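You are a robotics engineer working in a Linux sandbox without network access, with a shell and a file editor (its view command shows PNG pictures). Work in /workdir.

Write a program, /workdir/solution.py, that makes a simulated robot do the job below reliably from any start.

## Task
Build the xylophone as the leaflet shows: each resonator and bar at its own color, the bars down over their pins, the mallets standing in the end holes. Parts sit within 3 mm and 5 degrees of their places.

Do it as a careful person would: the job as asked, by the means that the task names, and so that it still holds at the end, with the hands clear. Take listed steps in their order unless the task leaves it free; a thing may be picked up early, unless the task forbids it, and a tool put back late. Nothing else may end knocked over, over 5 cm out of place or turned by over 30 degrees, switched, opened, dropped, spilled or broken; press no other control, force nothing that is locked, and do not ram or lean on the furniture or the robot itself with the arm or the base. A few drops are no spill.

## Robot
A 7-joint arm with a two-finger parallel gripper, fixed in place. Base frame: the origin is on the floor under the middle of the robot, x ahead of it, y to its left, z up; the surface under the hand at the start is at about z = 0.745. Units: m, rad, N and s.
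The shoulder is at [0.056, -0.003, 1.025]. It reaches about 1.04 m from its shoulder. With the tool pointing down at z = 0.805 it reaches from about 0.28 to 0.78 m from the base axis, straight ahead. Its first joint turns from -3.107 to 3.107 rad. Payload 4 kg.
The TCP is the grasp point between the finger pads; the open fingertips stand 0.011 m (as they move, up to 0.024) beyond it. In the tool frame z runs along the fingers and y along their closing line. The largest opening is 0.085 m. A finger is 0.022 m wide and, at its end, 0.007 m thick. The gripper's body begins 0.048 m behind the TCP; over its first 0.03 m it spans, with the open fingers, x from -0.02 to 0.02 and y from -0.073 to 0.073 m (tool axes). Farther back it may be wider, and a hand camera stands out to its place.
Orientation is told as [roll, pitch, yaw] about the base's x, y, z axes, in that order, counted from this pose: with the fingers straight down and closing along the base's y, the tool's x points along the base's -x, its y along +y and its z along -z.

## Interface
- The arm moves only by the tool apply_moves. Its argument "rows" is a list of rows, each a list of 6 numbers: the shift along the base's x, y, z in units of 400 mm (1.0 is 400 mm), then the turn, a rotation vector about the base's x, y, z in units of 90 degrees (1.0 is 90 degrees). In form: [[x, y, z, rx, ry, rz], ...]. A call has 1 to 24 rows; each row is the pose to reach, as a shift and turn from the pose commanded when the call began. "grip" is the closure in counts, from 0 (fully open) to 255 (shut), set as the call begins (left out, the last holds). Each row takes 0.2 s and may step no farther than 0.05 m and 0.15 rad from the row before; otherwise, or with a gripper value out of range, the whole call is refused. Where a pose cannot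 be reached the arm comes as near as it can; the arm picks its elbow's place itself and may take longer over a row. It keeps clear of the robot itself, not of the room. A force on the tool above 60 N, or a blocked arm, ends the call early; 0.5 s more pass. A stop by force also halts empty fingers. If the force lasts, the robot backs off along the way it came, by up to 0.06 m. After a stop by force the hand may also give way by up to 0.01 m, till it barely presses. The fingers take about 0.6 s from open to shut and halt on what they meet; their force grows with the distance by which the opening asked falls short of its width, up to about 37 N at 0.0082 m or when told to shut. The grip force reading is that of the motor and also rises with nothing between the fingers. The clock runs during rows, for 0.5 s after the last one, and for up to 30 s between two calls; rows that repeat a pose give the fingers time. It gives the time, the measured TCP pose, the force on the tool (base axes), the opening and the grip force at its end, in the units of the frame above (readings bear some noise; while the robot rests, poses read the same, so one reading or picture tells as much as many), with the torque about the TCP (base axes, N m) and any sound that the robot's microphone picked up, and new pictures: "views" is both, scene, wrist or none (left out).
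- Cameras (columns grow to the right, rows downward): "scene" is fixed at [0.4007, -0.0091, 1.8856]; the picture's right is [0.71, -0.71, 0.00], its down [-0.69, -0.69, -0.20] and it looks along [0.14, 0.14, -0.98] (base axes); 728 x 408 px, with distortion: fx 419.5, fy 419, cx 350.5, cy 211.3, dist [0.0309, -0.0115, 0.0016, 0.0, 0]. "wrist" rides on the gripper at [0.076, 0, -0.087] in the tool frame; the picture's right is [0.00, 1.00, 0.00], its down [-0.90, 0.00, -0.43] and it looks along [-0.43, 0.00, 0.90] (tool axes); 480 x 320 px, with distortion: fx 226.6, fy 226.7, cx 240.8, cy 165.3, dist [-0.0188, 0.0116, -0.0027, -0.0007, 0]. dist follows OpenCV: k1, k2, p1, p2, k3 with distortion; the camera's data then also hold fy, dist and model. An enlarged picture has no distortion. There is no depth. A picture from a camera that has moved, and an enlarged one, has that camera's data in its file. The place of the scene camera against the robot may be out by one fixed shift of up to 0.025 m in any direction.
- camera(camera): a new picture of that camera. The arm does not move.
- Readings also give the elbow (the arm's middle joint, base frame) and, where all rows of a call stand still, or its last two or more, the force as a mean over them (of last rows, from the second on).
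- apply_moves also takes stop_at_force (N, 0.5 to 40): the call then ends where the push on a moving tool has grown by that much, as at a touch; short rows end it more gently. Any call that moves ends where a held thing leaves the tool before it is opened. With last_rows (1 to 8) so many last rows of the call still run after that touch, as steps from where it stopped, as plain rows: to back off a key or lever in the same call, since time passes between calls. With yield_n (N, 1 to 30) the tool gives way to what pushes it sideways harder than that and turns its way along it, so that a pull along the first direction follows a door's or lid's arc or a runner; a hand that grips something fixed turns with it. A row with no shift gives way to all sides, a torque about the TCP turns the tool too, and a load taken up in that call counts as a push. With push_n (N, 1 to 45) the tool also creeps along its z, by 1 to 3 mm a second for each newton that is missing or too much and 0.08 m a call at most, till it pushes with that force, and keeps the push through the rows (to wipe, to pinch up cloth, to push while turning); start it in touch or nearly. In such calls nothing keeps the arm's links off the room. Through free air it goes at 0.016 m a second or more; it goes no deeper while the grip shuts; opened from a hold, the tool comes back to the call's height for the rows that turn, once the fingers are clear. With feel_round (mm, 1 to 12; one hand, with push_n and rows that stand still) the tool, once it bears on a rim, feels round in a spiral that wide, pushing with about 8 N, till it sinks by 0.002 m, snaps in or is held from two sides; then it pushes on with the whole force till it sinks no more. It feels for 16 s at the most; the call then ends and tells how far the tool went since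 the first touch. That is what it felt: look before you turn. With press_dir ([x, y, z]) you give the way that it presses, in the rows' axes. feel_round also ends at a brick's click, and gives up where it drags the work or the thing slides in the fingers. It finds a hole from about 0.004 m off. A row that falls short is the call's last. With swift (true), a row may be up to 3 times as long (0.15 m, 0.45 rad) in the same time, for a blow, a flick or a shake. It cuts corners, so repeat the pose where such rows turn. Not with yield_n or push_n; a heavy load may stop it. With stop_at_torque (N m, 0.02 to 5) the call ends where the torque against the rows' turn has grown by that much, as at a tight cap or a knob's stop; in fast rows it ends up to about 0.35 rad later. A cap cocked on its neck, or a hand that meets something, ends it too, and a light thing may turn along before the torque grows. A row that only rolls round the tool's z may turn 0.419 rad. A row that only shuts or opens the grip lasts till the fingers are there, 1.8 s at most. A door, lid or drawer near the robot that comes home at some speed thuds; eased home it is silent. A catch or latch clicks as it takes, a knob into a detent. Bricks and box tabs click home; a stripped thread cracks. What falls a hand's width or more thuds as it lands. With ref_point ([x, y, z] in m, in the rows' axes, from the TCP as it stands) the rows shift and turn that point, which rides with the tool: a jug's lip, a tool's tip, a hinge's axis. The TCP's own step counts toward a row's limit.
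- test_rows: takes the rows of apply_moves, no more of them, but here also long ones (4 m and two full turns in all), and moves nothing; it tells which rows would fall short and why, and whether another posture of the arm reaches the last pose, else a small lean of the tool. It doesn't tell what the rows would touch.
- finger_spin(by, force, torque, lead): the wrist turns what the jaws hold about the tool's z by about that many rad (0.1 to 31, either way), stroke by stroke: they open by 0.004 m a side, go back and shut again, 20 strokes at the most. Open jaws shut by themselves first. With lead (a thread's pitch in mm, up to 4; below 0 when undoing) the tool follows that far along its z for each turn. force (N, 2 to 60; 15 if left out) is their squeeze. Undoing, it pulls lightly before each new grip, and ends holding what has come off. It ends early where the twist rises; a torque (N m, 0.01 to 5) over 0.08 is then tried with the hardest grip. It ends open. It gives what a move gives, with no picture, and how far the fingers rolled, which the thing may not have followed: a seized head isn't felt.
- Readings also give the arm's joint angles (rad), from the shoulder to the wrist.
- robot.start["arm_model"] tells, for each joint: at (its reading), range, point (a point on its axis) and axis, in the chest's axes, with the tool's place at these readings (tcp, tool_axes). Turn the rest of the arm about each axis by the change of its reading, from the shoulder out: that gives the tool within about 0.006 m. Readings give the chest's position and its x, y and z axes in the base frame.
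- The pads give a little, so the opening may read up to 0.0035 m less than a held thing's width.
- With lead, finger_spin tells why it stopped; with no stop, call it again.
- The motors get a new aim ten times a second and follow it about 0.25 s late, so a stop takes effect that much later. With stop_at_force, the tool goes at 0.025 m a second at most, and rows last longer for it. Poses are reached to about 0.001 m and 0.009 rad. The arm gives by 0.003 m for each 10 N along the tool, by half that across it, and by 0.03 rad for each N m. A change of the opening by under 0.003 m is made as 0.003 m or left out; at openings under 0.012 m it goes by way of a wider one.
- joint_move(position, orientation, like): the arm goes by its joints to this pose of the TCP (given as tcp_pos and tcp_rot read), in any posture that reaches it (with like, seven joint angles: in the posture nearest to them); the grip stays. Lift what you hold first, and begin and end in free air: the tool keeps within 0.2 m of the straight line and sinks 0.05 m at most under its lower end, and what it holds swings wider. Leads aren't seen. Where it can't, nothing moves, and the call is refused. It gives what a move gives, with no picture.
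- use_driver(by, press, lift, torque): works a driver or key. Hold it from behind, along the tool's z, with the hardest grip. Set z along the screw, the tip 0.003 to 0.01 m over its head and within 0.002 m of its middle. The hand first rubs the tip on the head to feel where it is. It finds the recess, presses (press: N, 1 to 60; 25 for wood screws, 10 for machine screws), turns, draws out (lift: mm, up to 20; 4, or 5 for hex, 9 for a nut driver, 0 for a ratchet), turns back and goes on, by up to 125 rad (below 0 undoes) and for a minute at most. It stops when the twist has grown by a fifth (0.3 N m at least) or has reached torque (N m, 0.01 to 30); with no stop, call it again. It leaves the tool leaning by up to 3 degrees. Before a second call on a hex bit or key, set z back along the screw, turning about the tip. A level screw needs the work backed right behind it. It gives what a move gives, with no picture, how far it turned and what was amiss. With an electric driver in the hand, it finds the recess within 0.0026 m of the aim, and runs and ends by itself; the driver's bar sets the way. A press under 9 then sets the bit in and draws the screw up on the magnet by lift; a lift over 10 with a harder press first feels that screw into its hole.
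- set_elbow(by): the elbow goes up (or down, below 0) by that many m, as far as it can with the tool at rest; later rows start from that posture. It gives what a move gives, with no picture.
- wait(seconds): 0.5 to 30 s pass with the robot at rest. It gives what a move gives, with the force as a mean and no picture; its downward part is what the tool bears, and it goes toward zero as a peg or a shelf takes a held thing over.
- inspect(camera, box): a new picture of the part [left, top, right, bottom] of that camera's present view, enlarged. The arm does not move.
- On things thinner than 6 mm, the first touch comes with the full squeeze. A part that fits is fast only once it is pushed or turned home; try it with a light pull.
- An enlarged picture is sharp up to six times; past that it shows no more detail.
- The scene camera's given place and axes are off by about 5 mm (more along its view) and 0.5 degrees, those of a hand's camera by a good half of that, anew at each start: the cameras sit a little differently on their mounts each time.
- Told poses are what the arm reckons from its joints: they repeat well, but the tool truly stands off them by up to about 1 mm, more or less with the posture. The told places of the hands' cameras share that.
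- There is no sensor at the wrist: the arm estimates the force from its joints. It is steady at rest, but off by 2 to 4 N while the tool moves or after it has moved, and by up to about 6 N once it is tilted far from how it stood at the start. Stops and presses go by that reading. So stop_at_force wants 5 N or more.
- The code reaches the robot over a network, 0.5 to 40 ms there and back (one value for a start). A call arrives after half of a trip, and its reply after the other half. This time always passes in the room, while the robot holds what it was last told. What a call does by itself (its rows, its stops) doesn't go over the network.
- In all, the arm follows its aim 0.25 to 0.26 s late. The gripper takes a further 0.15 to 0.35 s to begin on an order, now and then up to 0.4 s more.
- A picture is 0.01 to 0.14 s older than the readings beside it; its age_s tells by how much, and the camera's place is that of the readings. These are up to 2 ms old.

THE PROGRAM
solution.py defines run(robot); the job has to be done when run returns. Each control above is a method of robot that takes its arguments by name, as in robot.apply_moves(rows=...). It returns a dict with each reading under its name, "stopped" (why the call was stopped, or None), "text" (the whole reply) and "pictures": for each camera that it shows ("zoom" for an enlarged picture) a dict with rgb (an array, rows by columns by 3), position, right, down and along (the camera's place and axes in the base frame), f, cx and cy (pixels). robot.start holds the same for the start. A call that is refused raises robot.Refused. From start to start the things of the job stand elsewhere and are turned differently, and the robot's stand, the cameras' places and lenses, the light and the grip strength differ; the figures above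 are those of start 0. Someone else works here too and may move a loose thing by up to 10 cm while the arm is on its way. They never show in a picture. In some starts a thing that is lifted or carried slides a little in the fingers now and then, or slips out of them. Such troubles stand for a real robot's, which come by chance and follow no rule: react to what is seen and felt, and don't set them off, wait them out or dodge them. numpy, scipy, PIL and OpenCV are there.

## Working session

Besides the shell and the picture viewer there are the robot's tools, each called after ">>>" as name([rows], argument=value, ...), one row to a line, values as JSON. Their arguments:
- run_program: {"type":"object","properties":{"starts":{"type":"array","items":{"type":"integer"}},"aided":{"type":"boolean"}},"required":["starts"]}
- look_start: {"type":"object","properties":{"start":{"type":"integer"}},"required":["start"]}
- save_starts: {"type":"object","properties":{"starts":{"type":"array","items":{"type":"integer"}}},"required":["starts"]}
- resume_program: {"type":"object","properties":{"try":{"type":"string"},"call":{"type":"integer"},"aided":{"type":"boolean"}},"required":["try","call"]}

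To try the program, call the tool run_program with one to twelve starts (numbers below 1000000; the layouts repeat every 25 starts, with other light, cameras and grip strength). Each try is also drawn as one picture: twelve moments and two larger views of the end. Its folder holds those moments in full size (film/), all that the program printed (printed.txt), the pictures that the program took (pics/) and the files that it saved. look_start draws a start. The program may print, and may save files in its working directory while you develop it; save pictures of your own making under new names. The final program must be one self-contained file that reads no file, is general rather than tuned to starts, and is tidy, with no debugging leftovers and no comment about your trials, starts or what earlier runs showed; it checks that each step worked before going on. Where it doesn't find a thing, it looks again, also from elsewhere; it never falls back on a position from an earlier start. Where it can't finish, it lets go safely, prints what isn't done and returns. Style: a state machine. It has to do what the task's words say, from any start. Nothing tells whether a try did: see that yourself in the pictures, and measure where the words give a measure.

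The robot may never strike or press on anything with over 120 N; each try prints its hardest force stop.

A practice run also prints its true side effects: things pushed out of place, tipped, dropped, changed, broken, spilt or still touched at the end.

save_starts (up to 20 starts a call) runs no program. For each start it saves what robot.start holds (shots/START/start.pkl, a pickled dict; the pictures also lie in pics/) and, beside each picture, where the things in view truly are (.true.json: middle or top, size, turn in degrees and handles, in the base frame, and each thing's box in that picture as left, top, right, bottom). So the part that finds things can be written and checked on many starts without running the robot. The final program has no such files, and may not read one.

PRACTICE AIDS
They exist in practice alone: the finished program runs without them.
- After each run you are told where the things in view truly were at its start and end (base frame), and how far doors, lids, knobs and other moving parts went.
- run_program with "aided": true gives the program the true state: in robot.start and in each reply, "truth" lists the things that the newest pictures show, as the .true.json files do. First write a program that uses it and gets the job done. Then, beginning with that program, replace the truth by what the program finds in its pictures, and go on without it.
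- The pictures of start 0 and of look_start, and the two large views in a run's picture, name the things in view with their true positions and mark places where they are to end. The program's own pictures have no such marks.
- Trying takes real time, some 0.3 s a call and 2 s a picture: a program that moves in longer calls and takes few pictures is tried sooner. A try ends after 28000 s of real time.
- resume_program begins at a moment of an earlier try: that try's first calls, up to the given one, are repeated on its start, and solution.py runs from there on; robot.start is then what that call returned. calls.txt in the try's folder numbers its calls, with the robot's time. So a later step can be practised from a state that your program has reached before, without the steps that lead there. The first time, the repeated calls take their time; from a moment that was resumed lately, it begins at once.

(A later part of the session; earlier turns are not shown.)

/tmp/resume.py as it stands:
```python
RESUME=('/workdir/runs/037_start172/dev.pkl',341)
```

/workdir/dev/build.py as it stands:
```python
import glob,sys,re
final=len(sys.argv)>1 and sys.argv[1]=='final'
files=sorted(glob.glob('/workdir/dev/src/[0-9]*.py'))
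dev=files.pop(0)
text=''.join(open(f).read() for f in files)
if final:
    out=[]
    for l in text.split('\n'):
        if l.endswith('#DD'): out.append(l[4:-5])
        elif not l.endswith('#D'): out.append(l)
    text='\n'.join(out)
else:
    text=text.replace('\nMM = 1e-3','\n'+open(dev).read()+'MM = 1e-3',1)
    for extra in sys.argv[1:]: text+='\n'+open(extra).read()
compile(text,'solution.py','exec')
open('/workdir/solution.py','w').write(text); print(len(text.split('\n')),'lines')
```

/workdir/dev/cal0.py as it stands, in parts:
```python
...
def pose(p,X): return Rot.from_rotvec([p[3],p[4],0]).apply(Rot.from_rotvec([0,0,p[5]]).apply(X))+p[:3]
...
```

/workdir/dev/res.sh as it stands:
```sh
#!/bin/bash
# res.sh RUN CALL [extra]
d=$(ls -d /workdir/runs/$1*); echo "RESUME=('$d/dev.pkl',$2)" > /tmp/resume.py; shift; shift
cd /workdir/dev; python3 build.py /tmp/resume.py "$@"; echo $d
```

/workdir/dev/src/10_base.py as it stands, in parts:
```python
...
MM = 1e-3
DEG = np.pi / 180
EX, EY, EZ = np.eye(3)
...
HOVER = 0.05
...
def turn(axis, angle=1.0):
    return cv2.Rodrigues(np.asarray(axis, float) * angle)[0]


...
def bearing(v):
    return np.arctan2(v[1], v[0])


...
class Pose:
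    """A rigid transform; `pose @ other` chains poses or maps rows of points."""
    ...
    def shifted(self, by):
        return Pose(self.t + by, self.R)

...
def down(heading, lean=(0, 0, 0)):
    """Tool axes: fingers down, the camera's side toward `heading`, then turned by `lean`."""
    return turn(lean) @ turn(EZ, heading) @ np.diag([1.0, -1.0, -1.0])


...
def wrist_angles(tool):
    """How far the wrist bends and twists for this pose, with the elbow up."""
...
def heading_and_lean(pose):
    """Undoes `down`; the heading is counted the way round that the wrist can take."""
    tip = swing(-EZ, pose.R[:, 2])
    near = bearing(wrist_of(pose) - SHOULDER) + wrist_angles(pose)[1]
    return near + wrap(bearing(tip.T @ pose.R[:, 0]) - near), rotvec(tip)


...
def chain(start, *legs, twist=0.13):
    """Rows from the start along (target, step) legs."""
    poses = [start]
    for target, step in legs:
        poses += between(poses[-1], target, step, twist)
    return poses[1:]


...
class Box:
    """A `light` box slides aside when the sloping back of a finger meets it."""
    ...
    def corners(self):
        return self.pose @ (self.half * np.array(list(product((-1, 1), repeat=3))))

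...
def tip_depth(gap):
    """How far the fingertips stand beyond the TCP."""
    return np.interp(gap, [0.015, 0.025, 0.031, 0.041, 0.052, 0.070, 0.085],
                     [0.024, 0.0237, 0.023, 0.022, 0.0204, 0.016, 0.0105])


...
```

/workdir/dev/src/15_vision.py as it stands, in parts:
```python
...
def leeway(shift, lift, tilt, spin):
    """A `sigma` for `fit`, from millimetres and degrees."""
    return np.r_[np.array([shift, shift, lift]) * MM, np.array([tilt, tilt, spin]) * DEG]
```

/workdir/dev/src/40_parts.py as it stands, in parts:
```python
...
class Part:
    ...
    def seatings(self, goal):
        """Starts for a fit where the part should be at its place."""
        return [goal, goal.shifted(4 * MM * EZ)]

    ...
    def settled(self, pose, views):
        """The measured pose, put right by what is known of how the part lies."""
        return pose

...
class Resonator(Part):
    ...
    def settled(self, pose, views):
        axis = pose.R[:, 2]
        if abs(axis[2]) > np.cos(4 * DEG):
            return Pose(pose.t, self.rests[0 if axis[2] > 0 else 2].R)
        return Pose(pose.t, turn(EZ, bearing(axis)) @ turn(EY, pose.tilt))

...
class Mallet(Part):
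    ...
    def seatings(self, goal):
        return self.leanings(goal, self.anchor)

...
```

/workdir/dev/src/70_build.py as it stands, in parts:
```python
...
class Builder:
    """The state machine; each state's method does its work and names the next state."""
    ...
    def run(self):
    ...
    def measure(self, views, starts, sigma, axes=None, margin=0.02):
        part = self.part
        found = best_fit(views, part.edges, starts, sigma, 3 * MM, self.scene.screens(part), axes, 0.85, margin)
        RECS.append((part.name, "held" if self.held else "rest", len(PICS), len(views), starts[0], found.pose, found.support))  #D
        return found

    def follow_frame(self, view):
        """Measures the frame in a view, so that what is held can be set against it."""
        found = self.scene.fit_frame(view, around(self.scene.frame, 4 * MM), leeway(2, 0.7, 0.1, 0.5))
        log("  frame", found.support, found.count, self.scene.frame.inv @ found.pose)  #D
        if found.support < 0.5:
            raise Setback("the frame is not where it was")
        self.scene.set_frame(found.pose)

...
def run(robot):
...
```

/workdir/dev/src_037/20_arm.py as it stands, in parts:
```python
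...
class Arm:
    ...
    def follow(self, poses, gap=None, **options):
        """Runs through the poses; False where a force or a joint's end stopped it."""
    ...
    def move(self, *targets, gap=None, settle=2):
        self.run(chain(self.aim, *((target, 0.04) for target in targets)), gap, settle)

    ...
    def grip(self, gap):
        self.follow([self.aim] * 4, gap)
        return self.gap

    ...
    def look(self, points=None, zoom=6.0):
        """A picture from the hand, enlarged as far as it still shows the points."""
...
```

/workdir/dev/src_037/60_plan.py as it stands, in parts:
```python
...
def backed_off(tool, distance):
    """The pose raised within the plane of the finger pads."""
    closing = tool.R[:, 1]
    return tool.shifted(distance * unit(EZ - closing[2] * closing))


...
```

```bash
cd /workdir/dev; cat > exp1.py <<'EOF'
def look_lean(self, tag):
    arm, scene, part, seat = self.arm, self.scene, self.part, self.transfer.seat
    deck = Box(scene.frame @ Pose(seat.t * EX), np.array([0.075, 0.05, 0])).corners()
    view = arm.look(np.vstack([deck, part.corners()]))
    self.follow_frame(view)
    goal = scene.frame @ Pose(seat.t)
    found = self.measure([view], part.seatings(goal), leeway(1.5, 2, 1, 1))
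    part.pose = part.settled(found.pose, [view])
    head, tip = ((part.pose @ p - goal @ p) / MM for p in (0 * EZ, part.tip))
    R = turn(EZ, -arm.aim.yaw)
    print(tag, "sup %.2f" % found.support, "head", (R @ head).round(1), "tip", (R @ tip)[:2].round(1), "tilt %.1f" % (part.pose.tilt / DEG), "centre %.1f" % np.hypot(*(0.533 * head + 0.467 * tip)[:2]))
    return goal, head * MM
def squeeze(self, goal, head, to, mode):
    arm, part = self.arm, self.part
    ways = [bearing(head) + k * np.pi / 2 for k in (-1, 1)]
    h0 = heading_and_lean(arm.aim)[0]
    tools = [Pose(goal.t + (tip_depth(0.025) - 0.008) * EZ, down(w)) for w in ways]
    tool = min(tools, key=lambda t: abs(wrist_angles(t)[1]))
    arm.move(tool.shifted(HOVER * EZ), gap=0.055, settle=1)
    arm.run(chain(arm.aim, (tool, 0.012)), settle=3)
    off = (arm.tool.t - tool.t) / MM
    arm.grip(0.0248 + to); g = arm.gap; f = arm.reading["grip_force"]
    if mode: arm.grip(0.0248 + to + 0.0032); arm.follow([arm.aim] * 3)
    g2 = arm.gap
    arm.grip(0.045)
    arm.run(chain(arm.aim, (backed_off(arm.aim, 0.02), 0.01), (backed_off(arm.aim, HOVER), 0.03)))
    return look_lean(self, "   squeeze %.1f mode %d gap %.1f %.1f f %.0f off %s" % (to / MM, mode, g / MM, g2 / MM, f, off.round(1)))
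def reseat(self, goal, dz):
    arm, part = self.arm, self.part
    tool = Pose(part.pose.t + (tip_depth(0.025) - 0.010) * EZ, down(arm.aim.yaw))
    arm.run(chain(arm.aim, (tool, 0.012)), 0.045, settle=2)
    arm.grip(0.0158)
    home = Pose(goal.t + (tip_depth(0.025) - 0.010 + dz) * EZ, tool.R)
    arm.run(chain(arm.aim, (home.shifted(0.008 * EZ), 0.004), (home, 0.002)), settle=2)
    arm.grip(0.041)
    arm.run(chain(arm.aim, (backed_off(arm.aim, 0.02), 0.01), (backed_off(arm.aim, HOVER), 0.03)))
    return look_lean(self, "reseat %.1f" % (dz / MM))
_check = Builder.check
def check(self):
    if isinstance(self.part, Mallet):
        goal, head = look_lean(self, "first")
        for to, mode, dz in [(0.0006, 0, -1), (-0.0015, 0, 1), (-0.0015, 1, -1), (0.0006, 0, 1), (-0.0015, 0, 0), (-0.0015, 1, 0)]:
            for k in range(2):
                goal, head = squeeze(self, goal, head, to, mode)
            goal, head = reseat(self, goal, dz * MM)
    return _check(self)
Builder.check = check
EOF
./res.sh 037_start172 341 /workdir/dev/exp1.py
```

```text
2374 lines
/workdir/runs/037_start172
```

>>> resume_program(try="037_start172", call=341)

```text
start 172: the program ran to its end; ended at 1049 s after 275 calls; force stops 0; side effects: none; picture: runs/039_start172/film.png
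truly, at the start (base frame, m): xylophone frame middle [0.629, -0.095, 0.793], turned -93.0 degrees; red resonator middle [0.536, -0.413, 0.795], turned -90.0 degrees; red xylophone bar middle [0.524, 0.25, 0.761], turned 1.0 degrees; orange resonator middle [0.478, -0.357, 0.791], turned -90.0 degrees; orange xylophone bar middle [0.651, 0.244, 0.761], turned 1.0 degrees; yellow resonator middle [0.594, -0.413, 0.787], turned -90.0 degrees; yellow xylophone bar middle [0.396, 0.177, 0.761], turned -178.0 degrees; green resonator middle [0.42, -0.357, 0.785], turned -90.0 degrees; green xylophone bar middle [0.608, 0.251, 0.761], turned 1.0 degrees; teal resonator middle [0.478, -0.413, 0.781], turned -90.0 degrees; teal xylophone bar middle [0.483, 0.241, 0.761], turned 1.0 degrees; blue resonator middle [0.594, -0.357, 0.778], turned -90.0 degrees; blue xylophone bar middle [0.692, 0.253, 0.761], turned 1.0 degrees; purple resonator middle [0.42, -0.413, 0.776], turned -90.0 degrees; purple xylophone bar middle [0.567, 0.242, 0.761], turned 1.0 degrees; pink resonator middle [0.536, -0.357, 0.774], turned -90.0 degrees
truly, at the end (base frame, m): xylophone frame middle [0.629, -0.095, 0.793], turned -93.0 degrees; red resonator middle [0.638, 0.045, 0.801], turned -34.0 degrees; red xylophone bar middle [0.639, 0.045, 0.853], turned -93.0 degrees; orange resonator middle [0.636, 0.006, 0.805], turned 12.0 degrees; orange xylophone bar middle [0.636, 0.004, 0.853], turned -93.0 degrees; yellow resonator middle [0.633, -0.035, 0.809], turned 12.0 degrees; yellow xylophone bar middle [0.633, -0.035, 0.853], turned -93.0 degrees; green resonator middle [0.63, -0.075, 0.811], turned -108.0 degrees; green xylophone bar middle [0.631, -0.075, 0.853], turned -93.0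 degrees; teal resonator middle [0.629, -0.115, 0.815], turned -108.0 degrees; teal xylophone bar middle [0.629, -0.115, 0.853], turned -93.0 degrees; blue resonator middle [0.626, -0.155, 0.818], turned 161.0 degrees; blue xylophone bar middle [0.627, -0.155, 0.853], turned -93.0 degrees; purple resonator middle [0.624, -0.195, 0.82], turned -108.0 degrees; purple xylophone bar middle [0.623, -0.195, 0.853], turned -93.0 degrees; pink resonator middle [0.621, -0.235, 0.821], turned -124.0 degrees
 0.0 sup 0.98 head [-9.4 -2.3  0.2] tip [0.7 0.1] tilt 3.3 centre 4.8
   squeeze -1.5 mode 1 gap 24.8 27.2 f 3 off [-0.4 -0.1 -0.2] sup 1.00 head [ 5.9  1.  -0.5] tip [ 1.5 -0.6] tilt 1.5 centre 3.8
   squeeze -1.5 mode 1 gap 24.8 27.2 f 3 off [-0.   0.4  0.3] sup 0.89 head [4.1 0.7 0.1] tip [0.4 0.1] tilt 1.2 centre 2.4
reseat 0.0 sup 1.00 head [-1.3  7.2  0.5] tip [ 0.4 -0.5] tilt 2.5 centre 3.7
first sup 1.00 head [ 3.6 -0.7 -0. ] tip [ 0.7 -0. ] tilt 0.9 centre 2.3
   squeeze 0.6 mode 0 gap 25.2 25.2 f 0 off [-0.5  0.3  0.4] sup 0.90 head [-0.9 -5.2 -0.1] tip [1.9 0.2] tilt 1.9 centre 2.7
   squeeze 0.6 mode 0 gap 25.2 25.2 f 0 off [0.  0.5 0.8] sup 0.91 head [ 6.  -1.  -0.1] tip [ 1.3 -0.2] tilt 1.5 centre 3.9
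reseat -1.0 sup 0.97 head [-6.1 -1.9  0.9] tip [-0.4  0.2] tilt 1.9 centre 3.5
   squeeze -1.5 mode 0 gap 24.8 24.8 f 3 off [0.2 0.1 0. ] sup 1.00 head [-5.7  0.8  0.2] tip [-0.2  0.4] tilt 1.8 centre 3.2
   squeeze -1.5 mode 0 gap 24.8 24.8 f 3 off [-0.1  0.3 -0.1] sup 0.96 head [-1.5  6.4  0.3] tip [ 1.  -0.8] tilt 2.4 centre 3.1
reseat 1.0 sup 0.93 head [-1.3 -1.1  1.1] tip [-0.5 -0.8] tilt 0.3 centre 1.3
   squeeze -1.5 mode 1 gap 24.8 26.9 f 3 off [-0.1  0.  -0.2] sup 0.99 head [-6.7 -0.4  0.4] tip [-0.5 -1. ] tilt 2.0 centre 3.9
   squeeze -1.5 mode 1 gap 24.8 27.2 f 3 off [-0.1  0.6 -0.1] sup 0.98 head [-1.  -5.9 -0.5] tip [-0.6  1.3] tilt 2.3 centre 2.7
reseat -1.0 sup 0.98 head [ 4.5 -7.7 -1.2] tip [0.8 2. ] tilt 3.3 centre 4.3
   squeeze 0.6 mode 0 gap 24.8 24.8 f 0 off [ 0.1  0.2 -0. ] sup 0.95 head [-0.6  1.7 -0.5] tip [-0.7  0.8] tilt 0.3 centre 1.5
   squeeze 0.6 mode 0 gap 24.8 24.8 f 0 off [ 0.  -0.1  0.5] sup 1.00 head [-1.5  2.6  0.2] tip [-1.1  0.4] tilt 0.7 centre 2.1
reseat 1.0 sup 0.92 head [ 1.3  9.7 -0.3] tip [ 0.2 -1.2] tilt 3.5 centre 4.7
   squeeze -1.5 mode 0 gap 24.8 24.8 f 3 off [-0.3 -0.5  0.5] sup 1.00 head [-1.  -0.7  0. ] tip [-0.7 -0.7] tilt 0.1 centre 1.1
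   squeeze -1.5 mode 0 gap 24.8 24.8 f 2 off [-0.   0.3  0.3] sup 0.98 head [-0.9  0.6  0.3] tip [-1.6  0. ] tilt 0.3 centre 1.3
reseat 0.0 sup 0.97 head [-0.2 -0.7  0.3] tip [-0.9  0. ] tilt 0.4 centre 0.6
   squeeze -1.5 mode 1 gap 24.8 26.9 f 3 off [-0.2 -0.   0. ] sup 0.98 head [-9.  -1.7  0. ] tip [0.4 0. ] tilt 3.0 centre 4.7
   squeeze -1.5 mode 1 gap 24.8 26.9 f 3 off [ 0.2  0.3 -0. ] sup 1.00 head [-2.3  0.7  1.4] tip [-0.9 -0.2] tilt 0.5 centre 1.7
reseat 0.0 sup 1.00 head [-6.2 -1.7  1.2] tip [ 0.1 -0.6] tilt 2.1 centre 3.5
The xylophone is built.
```

```bash
cat /workdir/runs/039_start172/printed.txt | head -21 | cut -c1-150; grep -i "mallet" /workdir/shots/22/pics/000_*.true.json | grep -o '{"name": "xylophone mallet[^}]*}' | head -3; grep -oh '{"name": "[^"]*mallet[^}]*}' /workdir/shots/*/pics/*.true.json | head -5
```

```text
first sup 0.95 head [ 5.  -0.5  0.1] tip [0.4 0.4] tilt 1.5 centre 2.9
   squeeze 0.6 mode 0 gap 25.2 25.2 f 0 off [ 0.5 -0.1  0. ] sup 1.00 head [-0.8  1.2 -0.4] tip [0.1 0.5] tilt 0.3 centre 0.9
   squeeze 0.6 mode 0 gap 25.2 25.2 f 0 off [-0.7  0.6 -0.2] sup 0.99 head [-2.8 -9.6 -1.4] tip [2.1 1.5] tilt 3.9 centre 4.5
reseat -1.0 sup 1.00 head [ 0.3  1.9 -0.8] tip [1.3 0.5] tilt 0.5 centre 1.5
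   squeeze -1.5 mode 0 gap 24.8 24.8 f 3 off [-0.2 -0.4  0.4] sup 0.98 head [ 7.6 -3.4 -0.5] tip [-0.9  0.4] tilt 3.0 centre 3.9
   squeeze -1.5 mode 0 gap 24.8 24.8 f 3 off [0.1 0.4 0. ] sup 0.98 head [-7.4  1.9 -0.4] tip [ 1.8 -0.8] tilt 3.0 centre 3.2
reseat 1.0 sup 1.00 head [-1.2 -0.7  0.5] tip [-0.8 -0.7] tilt 0.1 centre 1.2
   squeeze -1.5 mode 1 gap 24.8 27.2 f 3 off [-0.   0.1  0.1] sup 0.92 head [ 7.8 -3.7 -0.4] tip [-0.   0.4] tilt 2.8 centre 4.5
   squeeze -1.5 mode 1 gap 24.8 27.2 f 2 off [-0.7 -0.  -0.3] sup 0.98 head [-5.6  0.1  0.5] tip [-0.2 -0. ] tilt 1.7 centre 3.1
reseat -1.0 sup 0.98 head [ 5.1  5.2 -0.2] tip [ 2. -1.] tilt 2.2 centre 4.3
   squeeze 0.6 mode 0 gap 24.8 24.8 f 0 off [ 0.2 -0.2 -0.1] sup 0.94 head [-0.7 -1.9 -0.4] tip [-0.  -0.2] tilt 0.6 centre 1.1
   squeeze 0.6 mode 0 gap 24.8 24.8 f 0 off [-0.1  0.3 -0.3] sup 0.96 head [ 0.1 -8.8 -0.8] tip [0.7 1.1] tilt 3.2 centre 4.2
reseat 1.0 sup 0.98 head [ 5.6 -5.6 -0.9] tip [1.4 1.1] tilt 2.5 centre 4.4
   squeeze -1.5 mode 0 gap 24.8 24.8 f 3 off [-0.2 -0.2  0.1] sup 0.97 head [-2.9  9.   0.3] tip [ 0.4 -0.7] tilt 3.3 centre 4.7
   squeeze -1.5 mode 0 gap 24.8 24.8 f 3 off [-0.1  0.2 -0.4] sup 1.00 head [-0.8 -0.6  0.6] tip [-0.4 -0.5] tilt 0.1 centre 0.8
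reseat 0.0 sup 0.98 head [-9.4 -2.3  0.2] tip [0.7 0.1] tilt 3.3 centre 4.8
   squeeze -1.5 mode 1 gap 24.8 27.2 f 3 off [-0.4 -0.1 -0.2] sup 1.00 head [ 5.9  1.  -0.5] tip [ 1.5 -0.6] tilt 1.5 centre 3.8
   squeeze -1.5 mode 1 gap 24.8 27.2 f 3 off [-0.   0.4  0.3] sup 0.89 head [4.1 0.7 0.1] tip [0.4 0.1] tilt 1.2 centre 2.4
reseat 0.0 sup 1.00 head [-1.3  7.2  0.5] tip [ 0.4 -0.5] tilt 2.5 centre 3.7
first sup 1.00 head [ 3.6 -0.7 -0. ] tip [ 0.7 -0. ] tilt 0.9 centre 2.3
   squeeze 0.6 mode 0 gap 25.2 25.2 f 0 off [-0.5  0.3  0.4] sup 0.90 head [-0.9 -5.2 -0.1] tip [1.9 0.2] tilt 1.9 centre 2.7
```

```bash
cd /workdir/dev && ls -la . src && wc -l src/*.py && cat src/70_build.py
```

```text
.:
total 34860
drwxr-xr-x 5 agent agent     4096 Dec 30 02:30 .
drwxr-xr-x 7 agent agent     4096 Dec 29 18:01 ..
-rw-r--r-- 1 agent agent     1002 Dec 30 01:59 balv.py
-rw-r--r-- 1 agent agent     2870 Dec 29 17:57 base.py
-rw-r--r-- 1 agent agent      614 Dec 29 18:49 build.py
-rw-r--r-- 1 agent agent     3068 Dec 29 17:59 cal0.py
-rw-r--r-- 1 agent agent     1544 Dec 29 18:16 col.py
-rw-r--r-- 1 agent agent     1081 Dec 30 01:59 coleval.py
-rw-r--r-- 1 agent agent     1103 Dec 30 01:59 colset.py
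-rw-r--r-- 1 agent agent     1581 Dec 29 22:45 cover.py
-rw-r--r-- 1 agent agent     2420 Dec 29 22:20 dims.py
-rw-r--r-- 1 agent agent      173 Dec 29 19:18 ed.py
-rw-r--r-- 1 agent agent     2668 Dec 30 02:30 exp1.py
-rw-r--r-- 1 agent agent     1787 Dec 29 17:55 geo.py
-rw-r--r-- 1 agent agent     1600 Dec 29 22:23 glyph.py
-rw-r--r-- 1 agent agent      953 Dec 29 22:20 held.py
-rw-r--r-- 1 agent agent 35466439 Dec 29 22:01 letters.pkl
-rw-r--r-- 1 agent agent     4801 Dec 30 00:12 lib.py
-rw-r--r-- 1 agent agent      190 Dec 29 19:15 loose.py
-rw-r--r-- 1 agent agent      264 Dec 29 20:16 p.py
-rw-r--r-- 1 agent agent     1848 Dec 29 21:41 q.py
-rwxr-xr-x 1 agent agent      194 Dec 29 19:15 res.sh
-rw-r--r-- 1 agent agent     1078 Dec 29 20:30 s.py
-rw-r--r-- 1 agent agent     3367 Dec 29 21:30 scene0.pkl
-rw-r--r-- 1 agent agent     3206 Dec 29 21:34 scene1.pkl
-rw-r--r-- 1 agent agent     3367 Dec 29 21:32 scene12.pkl
-rw-r--r-- 1 agent agent     2884 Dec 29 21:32 scene13.pkl
-rw-r--r-- 1 agent agent     3206 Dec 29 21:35 scene16.pkl
-rw-r--r-- 1 agent agent     3367 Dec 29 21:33 scene17.pkl
-rw-r--r-- 1 agent agent     3367 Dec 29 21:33 scene18.pkl
-rw-r--r-- 1 agent agent     3367 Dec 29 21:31 scene2.pkl
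-rw-r--r-- 1 agent agent     3367 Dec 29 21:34 scene20.pkl
-rw-r--r-- 1 agent agent     2562 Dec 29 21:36 scene21.pkl
-rw-r--r-- 1 agent agent     3367 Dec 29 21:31 scene3.pkl
-rw-r--r-- 1 agent agent     3206 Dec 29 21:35 scene6.pkl
-rw-r--r-- 1 agent agent     3367 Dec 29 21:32 scene7.pkl
drwxr-xr-x 2 agent agent     4096 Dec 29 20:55 src
drwxr-xr-x 2 agent agent     4096 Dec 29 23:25 src_033
drwxr-xr-x 2 agent agent     4096 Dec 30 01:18 src_037
-rw-r--r-- 1 agent agent      529 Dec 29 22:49 sv.py
-rw-r--r-- 1 agent agent     1110 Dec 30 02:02 sv2.py
-rw-r--r-- 1 agent agent     1023 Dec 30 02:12 sv3.py
-rw-r--r-- 1 agent agent     1249 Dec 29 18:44 t1.py
-rw-r--r-- 1 agent agent      610 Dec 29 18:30 t2.py
-rw-r--r-- 1 agent agent     1582 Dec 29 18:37 t3.py
-rw-r--r-- 1 agent agent     1200 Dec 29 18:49 t4.py
-rw-r--r-- 1 agent agent      497 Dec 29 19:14 t5.py
-rw-r--r-- 1 agent agent      874 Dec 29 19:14 t6.py
-rw-r--r-- 1 agent agent     1542 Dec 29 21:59 t7.py
-rw-r--r-- 1 agent agent      703 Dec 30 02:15 truthend.py
-rw-r--r-- 1 agent agent      288 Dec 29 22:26 ts.py
-rw-r--r-- 1 agent agent      553 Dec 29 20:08 tt.py
-rw-r--r-- 1 agent agent      361 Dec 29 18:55 v.py
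-rw-r--r-- 1 agent agent      729 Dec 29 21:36 wb.py
-rw-r--r-- 1 agent agent     1507 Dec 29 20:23 x.py

src:
total 136
drwxr-xr-x 2 agent agent  4096 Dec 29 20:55 .
drwxr-xr-x 5 agent agent  4096 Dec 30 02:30 ..
-rw-r--r-- 1 agent agent  2991 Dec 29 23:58 05_dev.py
-rw-r--r-- 1 agent agent 11992 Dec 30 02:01 10_base.py
-rw-r--r-- 1 agent agent 18416 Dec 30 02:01 15_vision.py
-rw-r--r-- 1 agent agent  7345 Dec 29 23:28 20_arm.py
-rw-r--r-- 1 agent agent  3557 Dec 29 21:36 30_frame.py
-rw-r--r-- 1 agent agent 26519 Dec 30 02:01 40_parts.py
-rw-r--r-- 1 agent agent 10226 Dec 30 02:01 50_scene.py
-rw-r--r-- 1 agent agent 10890 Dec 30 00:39 60_plan.py
-rw-r--r-- 1 agent agent 25352 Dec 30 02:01 70_build.py
    52 src/05_dev.py
   294 src/10_base.py
   391 src/15_vision.py
   142 src/20_arm.py
    66 src/30_frame.py
   494 src/40_parts.py
   184 src/50_scene.py
   214 src/60_plan.py
   486 src/70_build.py
  2323 total


# ================================================================ the job
class State(Enum):
    FIND_FRAME = auto()
    CALIBRATE = auto()
    SURVEY = auto()
    SEARCH = auto()
    CHOOSE = auto()
    LOCATE = auto()
    MAKE_ROOM = auto()
    DRAG = auto()
    PICK = auto()
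    MOUNT = auto()
    SET_DOWN = auto()
    CHECK = auto()
    RECOVER = auto()
    REVIEW = auto()
    PARK = auto()
    END = auto()


# Where the survey looks, in the frame's axes, and the hand's heading from the frame's back.
SURVEY_STOPS = ((-0.33, -0.07, 90), (-0.30, -0.16, 0), (-0.32, 0.08, 0), (-0.10, 0.20, 0), (0, -0.14, 0),
                (0.30, -0.16, 0), (0.33, 0.06, 0), (0.30, 0.16, -90), (0.36, -0.07, -90))


class Builder:
    """The state machine; each state's method does its work and names the next state."""
    PATIENCE, ENDURANCE = 12, 40

    def __init__(self, robot):
        self.arm, self.scene = Arm(robot), Scene()
        self.part = self.transfer = None
        self.held = None
        self.surveys = self.setbacks = self.retries = 0
        self.reviewed = True

    def run(self):
        state = State.FIND_FRAME
        state = resumed(self) or state  #D
        while state is not State.END:
            snapshot(self, state)  #D
            log("%.0f #%d" % (self.arm.reading["time_s"], Counted.calls), state.name, self.part and self.part.name)  #D
            try:
                state = getattr(self, state.name.lower())()
            except (Setback, self.arm.robot.Refused) as setback:
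                log("SETBACK", self.part and self.part.name, setback)  #D
                self.setbacks += 1
                state = State.END if state is State.PARK else State.RECOVER
            if self.setbacks > self.ENDURANCE and not self.held and state is not State.END:
                state = State.PARK

    # ------------------------------------------------------------ moving and measuring
    def travel(self, target, gap=None, settle=2):
        """Goes to a pose, over whatever stands in the way."""
        points, margins = hand_points(round(max(self.arm.gap, gap or 0) / MM))
        if self.held:
            load = self.part.surface(self.held, 0.012)
            points, margins = np.vstack([points, load]), np.r_[margins, np.zeros(len(load))]
        obstacles = self.scene.obstacles(self.part if self.held else None)
        self.arm.run(plan_path(self.arm.aim, target, points, margins, obstacles), gap, settle)

    def go_to_see(self, point, heading, distance, lean=0.0, sides=(0.0,), gap=None):
        """Goes to the first vantage on a point that leaves the hand clear of everything."""
        points, margins = hand_points(round(max(self.arm.gap, gap or 0) / MM))
        obstacles = self.scene.obstacles()
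        self.arm.straighten()
        for farther, aside in product(np.arange(0, 0.2, 0.04), sides):
            tool = self.arm.vantage(point, heading, distance + farther, lean, aside)
            if clearance(tool @ points, obstacles, margins) > 0.025:
                break
        self.travel(tool, gap)

    def measure(self, views, starts, sigma, axes=None, margin=0.02):
        part = self.part
        found = best_fit(views, part.edges, starts, sigma, 3 * MM, self.scene.screens(part), axes, 0.85, margin)
        RECS.append((part.name, "held" if self.held else "rest", len(PICS), len(views), starts[0], found.pose, found.support))  #D
        return found

    def follow_frame(self, view):
        """Measures the frame in a view, so that what is held can be set against it."""
        found = self.scene.fit_frame(view, around(self.scene.frame, 4 * MM), leeway(2, 0.7, 0.1, 0.5))
        log("  frame", found.support, found.count, self.scene.frame.inv @ found.pose)  #D
        if found.support < 0.5:
            raise Setback("the frame is not where it was")
        self.scene.set_frame(found.pose)

    def follow_held(self, view):
        """Measures how the part sits in the fingers; it is likeliest to have slid downward."""
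        expected, closing = view.tool @ self.held, view.tool.R[:, 1]
        sag = unit(closing[2] * closing - EZ)
        pads = Pose(view.tool @ (tip_depth(self.arm.gap) * EZ), np.column_stack([np.cross(closing, sag), closing, sag]))
        slides = sorted(product((0, -3, 3, -6, 6, -10, 10), (0, 3, 7), (0, -3, 3, -7, 7, -12, 12)),
                        key=lambda slide: np.linalg.norm(np.multiply(slide, (3, 0.5, 1))))
        starts = [pads @ Pose((x * MM, 0, z * MM), turn(EY, pitch * DEG)) @ pads.inv @ expected
                  for x, z, pitch in slides]
        if isinstance(self.part, Mallet):
            starts[:1] = self.part.leanings(expected, 0 * EZ)
        sigma = np.r_[0.5 * MM, 1 * MM, 2.5 * MM, 2 * DEG, 3 * DEG, 1.5 * DEG]
        found = self.measure([view], starts, sigma, pads.R, margin=0.08)
        log("  held", found.support, found.count, (view.tool.R.T @ (found.pose.t - expected.t)) / MM, view.tool.R.T @ rotvec(found.pose.R @ expected.R.T) / DEG)  #D
        if found.support < 0.4:
            raise Setback("the part is not in the fingers as it was")
        self.held, self.part.pose = view.tool.inv @ found.pose, found.pose

    def follow_neighbours(self, view):
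        """Measures the loose parts around the part in work, as far as the view shows them."""
        for other in self.scene.neighbours(self.part):
            self.scene.confirm([view], other)

    def holding(self):
        return abs(self.arm.gap - self.transfer.grip.width) < 0.0055

    def let_go(self):
        """Opens the fingers and draws them up off the part."""
        self.arm.grip(self.transfer.grip.release)
        self.held = None
        self.arm.run(chain(self.arm.aim, (backed_off(self.arm.aim, 0.02), 0.01),
                           (within_reach(backed_off(self.arm.aim, HOVER)), 0.03)))

    # ------------------------------------------------------------ finding things
    def find_frame(self):
        arm, scene = self.arm, self.scene
        score, hint = search_frame(arm.look_from_above(), np.array([0.35, 0, 0]), 0.8, scene.bars)
        hints = [hint.t] * (score > 0.35)
        if scene.frame:
            hints.insert(0, scene.frame.t)
        else:
            arm.unfold(bearing(hint.t - SHOULDER) if hints else 0.0)
        for spot in hints + [SHOULDER * EX + 0.52 * level(angle * DEG) + DECK_Z * EZ for angle in (0, -45, 45)]:
            for _ in range(2):
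                arm.straighten()
                arm.move(within_reach(arm.aim.shifted(EZ * max(1.05 - arm.aim.t[2], 0))),
                         arm.vantage(spot, bearing(spot - SHOULDER), 0.34, 10 * DEG))
                view = arm.look()
                score, guess = search_frame(view, spot, 0.45, scene.bars)
                scene.set_frame(guess)
                found = scene.fit_frame(view, around(guess, 4 * MM), leeway(5, 5, 0, 2), Slat)
                log("  seek", score, found.support, found.count, found.pose)  #D
                if found.support > 0.6 and found.count > 80:
                    scene.set_frame(found.pose)
                    return State.CALIBRATE if arm.mount is arm.told_mount else State.SURVEY
                if score < 0.35:
                    break
                spot = guess.t
        return State.PARK

    def calibrate(self):
        """Finds how the camera truly sits on the hand, from five views of the frame."""
        arm, frame = self.arm, self.scene.frame
        deck = Box(frame, np.array([*DECK_HALF, 0])).corners()
        tools, sightings = [], []
        for along, twist, lean in ((-0.1, 0, 17), (0, 80, 0), (0, 0, 0), (0, -80, 0), (0.1, 0, 17)):
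            R = down(frame.yaw + (90 + twist) * DEG, frame.R[:, 0] * lean * DEG)
            arm.move(within_reach(Pose(frame @ (along * EX) - 0.15 * R[:, 2], R)), settle=4)
            view = arm.look(deck)
            found = self.scene.fit_frame(view, around(frame, 5 * MM, 10 * MM, 15 * MM), leeway(5, 4, 0, 2))
            found = self.scene.fit_frame(view, [found.pose], leeway(5, 5, 2, 2))
            if found.support < 0.6:
                raise Setback("the frame is not where it was")
            tools.append(view.tool)
            sightings.append(view.camera.inv @ found.pose)
        mount, frame, worst = calibrate(arm.told_mount, tools, sightings, frame)
        log("  calibrated", worst / MM, (arm.told_mount.inv @ mount).t / MM, frame)  #D
        if worst > 2 * MM:
            raise Setback("the views of the frame disagree")
        arm.mount, self.scene.frame = mount, frame
        return State.SURVEY

    def survey(self):
        """Looks over the whole table, from other places each time."""
        arm, frame = self.arm, self.scene.frame
        shift = 0.07 * level(2.4 * self.surveys) * (self.surveys > 0)
        self.surveys += 1
        arm.move(within_reach(arm.aim.shifted(EZ * max(1.07 - arm.aim.t[2], 0))), gap=0.085, settle=0)
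        views = []
        for along, across, twist in SURVEY_STOPS:
            point = frame @ (np.array([along, across, -DECK_HEIGHT]) + shift)
            arm.straighten()
            arm.move(arm.vantage(point, frame.yaw + (90 + twist) * DEG, 0.45, (25 if across > 0.18 else 8) * DEG))
            views.append(arm.look_ahead())
        self.scene.take_in(views)
        if any(part.lost for part in self.scene.parts) and self.surveys < 2:
            return State.SURVEY
        return State.CHOOSE

    def search(self):
        """Looks from three sides around the place where a lost part was last."""
        scene = self.scene
        part = next((part for part in scene.parts if part.lost and part.pose), None)
        if part:
            spot, views = np.r_[part.pose.t[:2], TABLE_Z + 0.04], []
            for twist, aside in ((-50, 14), (0, 0), (50, -14)):
                self.go_to_see(spot, bearing(spot - SHOULDER) + twist * DEG, 0.40, sides=(aside * DEG,), gap=0.085)
                views.append(self.arm.look_ahead())
            scene.revise(Survey(views, Pose(spot), (0.3, 0.3), [scene.frame_box()]))
        return State.SURVEY if any(part.lost for part in scene.parts) else State.CHOOSE

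    def choose(self):
        """Picks the next part in the leaflet's order."""
        step = self.scene.step
        if not (self.reviewed or any(part.seat for part in step)):
            return State.REVIEW
        self.part = min((part for part in step if not part.seat), key=lambda part: part.setbacks // 3, default=None)
        if not self.part or self.part.setbacks >= self.PATIENCE:
            return State.PARK
        if self.part.lost:
            self.part.setbacks += 2
            return State.SURVEY
        return State.LOCATE

    def locate(self):
        """Looks at the part from near by, plans its transfer and hovers over it."""
        arm, scene, part = self.arm, self.scene, self.part
        transfer = plan_transfer(scene, part)
        middle = part.pose @ (part.tip / 2)
        heading = (heading_and_lean(part.pose @ transfer.spin @ transfer.grip.pose)[0] if transfer
                   else bearing(middle - SHOULDER))
        inward = np.sign(np.cross(level(heading), middle - SHOULDER)[2])
        self.go_to_see(middle, heading, part.sight, sides=(inward * 20 * DEG, -inward * 20 * DEG),
                       gap=max(transfer.grip.opening, 0.05) if transfer else 0.085)
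        aside = arm.look(part.corners(margin=0.012))
        found = self.measure([aside], part.vicinity(part.pose), part.leeway(part.pose), margin=0.1)
        log("  aside", found.support, found.count, part.pose.inv @ found.pose)  #D
        if found.support < 0.45 or (part.doubts(part.pose) < 2 and part.likeness([aside], found.pose) < 0.1
                                    and part.likeness([arm.look()], found.pose) < 0.1):
            part.false_places.append(part.pose.t)
            part.pose = part.pose if len(part.false_places) % 2 else None
            raise Setback("the part is not where it was")
        sight, sunk = found.pose.t - aside.camera.t, part.pose.t[2] - found.pose.t[2]
        part.pose = part.settled(found.pose.shifted(sight / sight[2] * np.clip(sunk, -3 * MM, 3 * MM)), [aside])
        self.follow_neighbours(aside)
        if part.sits_at_place(scene.frame.inv @ part.pose):
            part.seat = scene.frame.inv @ part.pose
            return State.CHOOSE
        for _ in range(3):
            transfer = self.transfer = plan_transfer(scene, part)
            if not transfer:
                return State.MAKE_ROOM
            hover = backed_off(part.pose @ transfer.spin @ transfer.grip.pose, HOVER)
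            log("  plan", transfer.cost, transfer.grip.pose, "seat" if transfer.seat else transfer.goal, "tool", hover, heading_and_lean(hover)[0] / DEG)  #D
            self.travel(hover, transfer.grip.opening, settle=3)
            above = arm.look(part.corners(margin=0.008))
            found = self.measure([aside, above], part.variants(part.pose), part.leeway(part.pose))
            latest = self.measure([above], [part.grounded(part.settled(found.pose, []))], leeway(1.5, 0.3, 0.3, 0.5))
            log("  above", found.support, latest.support, latest.count, part.pose.inv @ latest.pose, latest.pose)  #D
            if latest.support < 0.45:
                raise Setback("the part is not where it was")
            before, part.pose = part.pose, part.settled(latest.pose, [aside, above])
            if np.linalg.norm(rotvec(before.R.T @ part.pose.R)) < 5 * DEG:
                break
        return State.PICK

    # ------------------------------------------------------------ handling
    def make_room(self):
        """Turns to a neighbour that is in the way of the part, or else has the part dragged."""
        self.part.setbacks += 1
        neighbour = plan_clearing(self.scene, self.part)
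        self.part = neighbour or self.part
        return State.LOCATE if neighbour else State.DRAG

    def drag(self):
        """Presses the shut fingertips on the part and draws it into the open."""
        arm, part, plan = self.arm, self.part, plan_drag(self.scene, self.part)
        if not plan:
            raise Setback("there is no way to grip the part")
        tool, shift = plan
        log("  drag", tool, shift / MM)  #D
        self.transfer = None
        self.travel(backed_off(tool, HOVER), gap=0.0)
        if arm.creep((backed_off(tool, 0.01), 0.005), (backed_off(tool, -0.01), 0.002), force=6.0):
            raise Setback("the fingertips did not meet the part")
        if arm.tool.t[2] > tool.t[2] + 0.006:
            raise Setback("the fingers met something on their way down")
        log("  touched", (arm.tool.t - tool.t) / MM, arm.reading["contact_force"])  #D
        arm.wipe(shift)
        log("  wiped", (arm.tool.t - tool.t) / MM, arm.reading["contact_force"])  #D
        self.rise()
        part.pose, part.lost = part.pose.shifted(shift), True
        return State.SEARCH

    def pick(self):
        arm, part, grip = self.arm, self.part, self.transfer.grip
        part.pose = part.pose @ self.transfer.spin
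        tool = part.pose @ grip.pose
        part.failed_grips.append(tool)
        arm.creep((backed_off(tool, HOVER - 0.01), 0.005), (tool, 0.005))
        short = np.linalg.norm(arm.tool.t - tool.t)
        if short > 2.5 * MM:
            raise Setback("the fingers met something on their way down")
        arm.grip(grip.width - 0.009)
        log("  gripped", arm.gap / MM, arm.reading["grip_force"], (arm.tool.t - tool.t) / MM, arm.reading["contact_force"])  #D
        if not self.holding():
            raise Setback("the fingers did not close on the part")
        part.failed_grips.pop()
        self.held, self.retries = arm.tool.inv @ part.pose, 0
        self.held.t[1] -= (self.held @ grip.pose.t)[1]
        lifted = within_reach(arm.aim.shifted(HOVER * EZ))
        arm.run(chain(arm.aim, (arm.aim.shifted(0.01 * EZ), 0.005), (lifted, 0.015)), settle=0)
        return State.MOUNT if self.transfer.seat else State.SET_DOWN

    def correction(self, goal):
        """The turn that the held part needs to lie like its goal."""
        part = self.part
        return goal.R @ part.pose.R.T if len(part.spins) < 3 else swing(part.pose.R[:, 2], goal.R[:, 2])

    def aligned(self, goal, lift, R=np.eye(3)):
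        """The aim that turns the held part by R and brings its tip over that of its goal."""
        part, aim = self.part, self.arm.aim
        return Pose(goal @ part.tip + lift * EZ + R @ (aim.t - part.pose @ part.tip), R @ aim.R)

    def line_up(self, goal, lift):
        """Corrects the aim until the readings put the held part squarely over its goal.

        The arm ignores very small steps, so each correction comes by way of a detour.
        """
        arm, part = self.arm, self.part
        for attempt in range(6):
            part.pose = arm.tool @ self.held
            miss = goal @ part.tip + lift * EZ - part.pose @ part.tip
            twist = rotvec(self.correction(goal))
            log("    line", goal.R.T @ miss / MM, (goal.R.T @ twist / DEG * 10))  #D
            slack = 1 + attempt / 5
            square = np.all(np.abs(twist) < slack * np.array([0.5 * DEG, 0.5 * DEG, part.squareness]))
            if square and np.hypot(*miss[:2]) < slack * 0.5 * MM and abs(miss[2]) < 1.5 * MM:
                return
            target = self.aligned(goal, lift, turn(twist * (not square)))
            detour = Pose(target.t + 0.004 * EZ, turn(EZ, 2 * DEG * (not square)) @ target.R)
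            arm.run([*between(arm.aim, detour, 0.012, 0.05), target])

    def sight_seat(self):
        """Measures the frame and the held part in one picture; gives the part's goal."""
        arm, scene, part, seat = self.arm, self.scene, self.part, self.transfer.seat
        deck = Box(scene.frame @ Pose(seat.t * EX), np.array([0.075, 0.05, 0])).corners()
        view = arm.look(np.vstack([deck, part.corners(arm.tool @ self.held, 0.012)]))
        part.pose = view.tool @ self.held
        self.follow_frame(view)
        self.follow_held(view)
        return scene.frame @ seat

    def lower(self, goal):
        """Lowers the lined-up part under a force limit; True where it went all the way."""
        arm, part = self.arm, self.part
        part.pose, drop = arm.tool @ self.held, self.transfer.grip.slant.t[2]
        lift = (part.pose @ part.tip - goal @ part.tip)[2]
        aside = part.lodge * level(arm.aim.yaw)
        inside, near, home = (arm.aim.shifted((height - lift) * EZ + shift)
                              for height, shift in ((part.entry - 0.005, 0), (drop + 0.003, aside), (drop - 0.0007, aside)))
        arm.creep((inside, 0.0015), (near, 0.005), (home, 0.0015))
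        part.pose = arm.tool @ self.held
        log("  lowered", goal.R.T @ (part.pose @ part.tip - goal @ part.tip) / MM, goal.R.T @ rotvec(self.correction(goal)) / DEG * 10, arm.reading["contact_force"], arm.gap / MM)  #D
        return (part.pose @ part.tip - goal @ part.tip)[2] < drop + 3 * MM

    def mount(self):
        """Carries the part over its seat, lines it up by sight and lowers it."""
        arm, part = self.arm, self.part
        goal, lift = self.scene.frame @ self.transfer.seat, part.entry + 0.004
        self.travel(goal.shifted((part.entry + HOVER / 2) * EZ) @ self.held.inv, settle=3)
        for attempt in range(5):
            goal = self.sight_seat()
            arm.run(chain(arm.aim, (self.aligned(goal, lift, self.correction(goal)), 0.012), twist=0.05), settle=3)
            goal = self.sight_seat().shifted(1 * MM * level(2.1 * attempt) * (attempt > 1))
            self.line_up(goal, lift)
            if self.lower(goal):
                self.let_go()
                part.pose = goal
                return State.CHECK
            arm.creep((arm.aim.shifted((goal @ part.tip - part.pose @ part.tip + (lift + 0.006) * EZ) * EZ), 0.004), force=12.0)
        raise Setback("the part did not go home")

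    def set_down(self):
        """Sets the part on the table, to take it anew."""
        arm, part, slant = self.arm, self.part, self.transfer.grip.slant
        goal = self.transfer.goal @ slant
        self.travel(goal.shifted(HOVER / 2 * EZ) @ self.held.inv, settle=3)
        self.follow_held(arm.look(part.corners(arm.tool @ self.held, 0.012)))
        closing = arm.tool.R[:, 1]
        arm.creep((self.aligned(goal, 0.012, turn(closing, closing @ rotvec(self.correction(goal)))), 0.005))
        arm.creep((arm.aim.shifted(-0.020 * EZ), 0.0015), force=5.0)
        part.pose = part.settled(arm.tool @ self.held @ slant.inv, [])
        log("  set down", goal.inv @ part.pose, arm.reading["contact_force"])  #D
        self.let_go()
        part.setbacks += 1
        return State.LOCATE if part in self.scene.step else State.CHOOSE

    def check(self):
        """Sees that the part sits at its place."""
        arm, scene, part, seat = self.arm, self.scene, self.part, self.transfer.seat
        deck = Box(scene.frame @ Pose(seat.t * EX), np.array([0.075, 0.05, 0])).corners()
        view = arm.look(np.vstack([deck, part.corners()]))
        self.follow_frame(view)
        goal = scene.frame @ seat
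        found = self.measure([view], part.seatings(goal), leeway(1.5, 2, 1, 1))
        log("  check", found.support, found.count, goal.inv @ found.pose)  #D
        part.pose = part.settled(found.pose, [view])
        if found.support < 0.4 or not part.sits_at_place(scene.frame.inv @ part.pose):
            raise Setback("the part does not sit at its place")
        if isinstance(part, Slat):
            part.pose = self.measure([view], [goal], leeway(1.5, 0, 0, 1)).pose
        part.seat, self.reviewed = scene.frame.inv @ part.pose, False
        return State.CHOOSE

    def recover(self):
        """Tries again to mount what is still held, or sets it down; else gets the hand free.

        A part that the grip can't lay down gets more tries.
        """
        arm, part = self.arm, self.part
        arm.look()  #D
        arm.look_from_above()  #D
        if self.held and self.holding() and self.transfer.seat:
            self.rise()
            arm.straighten(unfolding=False)
            goal = plan_shelving(self.scene, part, self.transfer.grip)
            self.retries += 1
            if self.retries < (2 if goal else 5):
                return State.MOUNT
            if goal:
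                self.transfer = Transfer(self.transfer.grip, Pose(), goal, None, 0.0)
                return State.SET_DOWN
        self.free_hand()
        if part and not part.seat:
            part.lost = True
            part.setbacks += 1
        return State.FIND_FRAME if arm.mount is arm.told_mount else State.REVIEW

    def rise(self):
        """Draws the hand up, giving up where it meets something."""
        self.arm.creep((within_reach(backed_off(self.arm.aim, HOVER)), 0.005), force=15.0)

    def free_hand(self):
        """Lets go of what is held once it rests on something, and draws the hand up."""
        arm = self.arm
        if self.held:
            self.part.pose = arm.tool @ self.held
            if self.holding():
                arm.creep((arm.aim.shifted((TABLE_Z - self.part.corners()[:, 2].min() - 0.01) * EZ), 0.004))
                self.part.pose = arm.tool @ self.held
            self.held = None
        if self.transfer and arm.gap < self.transfer.grip.opening - 2 * MM:
            arm.grip(self.transfer.grip.opening)
        self.rise()

    def review(self):
        """Sees that the frame is where it was and that the mounted parts sit at their places."""
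        arm, scene = self.arm, self.scene
        views = []
        for side in (-1, 1):
            half = Box(scene.frame @ Pose(side * 0.09 * EX), np.array([0.11, 0.09, 0.02]))
            self.go_to_see(half.pose.t, scene.frame.yaw + 90 * DEG, 0.30, 5 * DEG, gap=0.085)
            views.append(arm.look(half.corners()))
            found = scene.fit_frame(views[-1], around(scene.frame, 4 * MM), leeway(2, 0.7, 0.1, 0.5))
            log("  frame", found.support, found.count, scene.frame.inv @ found.pose)  #D
            if found.support < 0.5:
                self.setbacks += 1
                return State.FIND_FRAME
            scene.set_frame(found.pose)
        for part in scene.mounted:
            if isinstance(part, (Bar, Mallet)) or not scene.bars:
                scene.confirm(views, part)
        self.reviewed = True
        return State.SEARCH if any(part.lost for part in scene.parts) else State.CHOOSE

    def park(self):
        """Leaves the hand empty and clear of everything."""
        arm = self.arm
        self.free_hand()
        arm.move(within_reach(arm.aim.shifted(EZ * max(1.1 - arm.aim.t[2], 0))))
        ahead = bearing(arm.aim.t - SHOULDER)
        arm.move(Pose(SHOULDER * EX + 0.32 * level(ahead) + 1.12 * EZ, down(ahead)))
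        return State.END


def run(robot):
    global LOGF  #D
    LOGF = open("log.txt", "w")  #D
    robot = Counted(robot)  #D
    builder = Builder(robot)
    try:  #D
        builder.run()  #DD
    finally:  #D
        plain = lambda x: (x.t, x.R) if isinstance(x, Pose) else x  #D
        pickle.dump(dict(pics=[tuple(map(plain, p)) for p in PICS], recs=[tuple(map(plain, p)) for p in RECS], snaps=SNAPS), open("dev.pkl", "wb"))  #D
    undone = [part.name for part in builder.scene.loose]
    print("Not mounted: " + ", ".join(undone) if undone else "The xylophone is built.")
```

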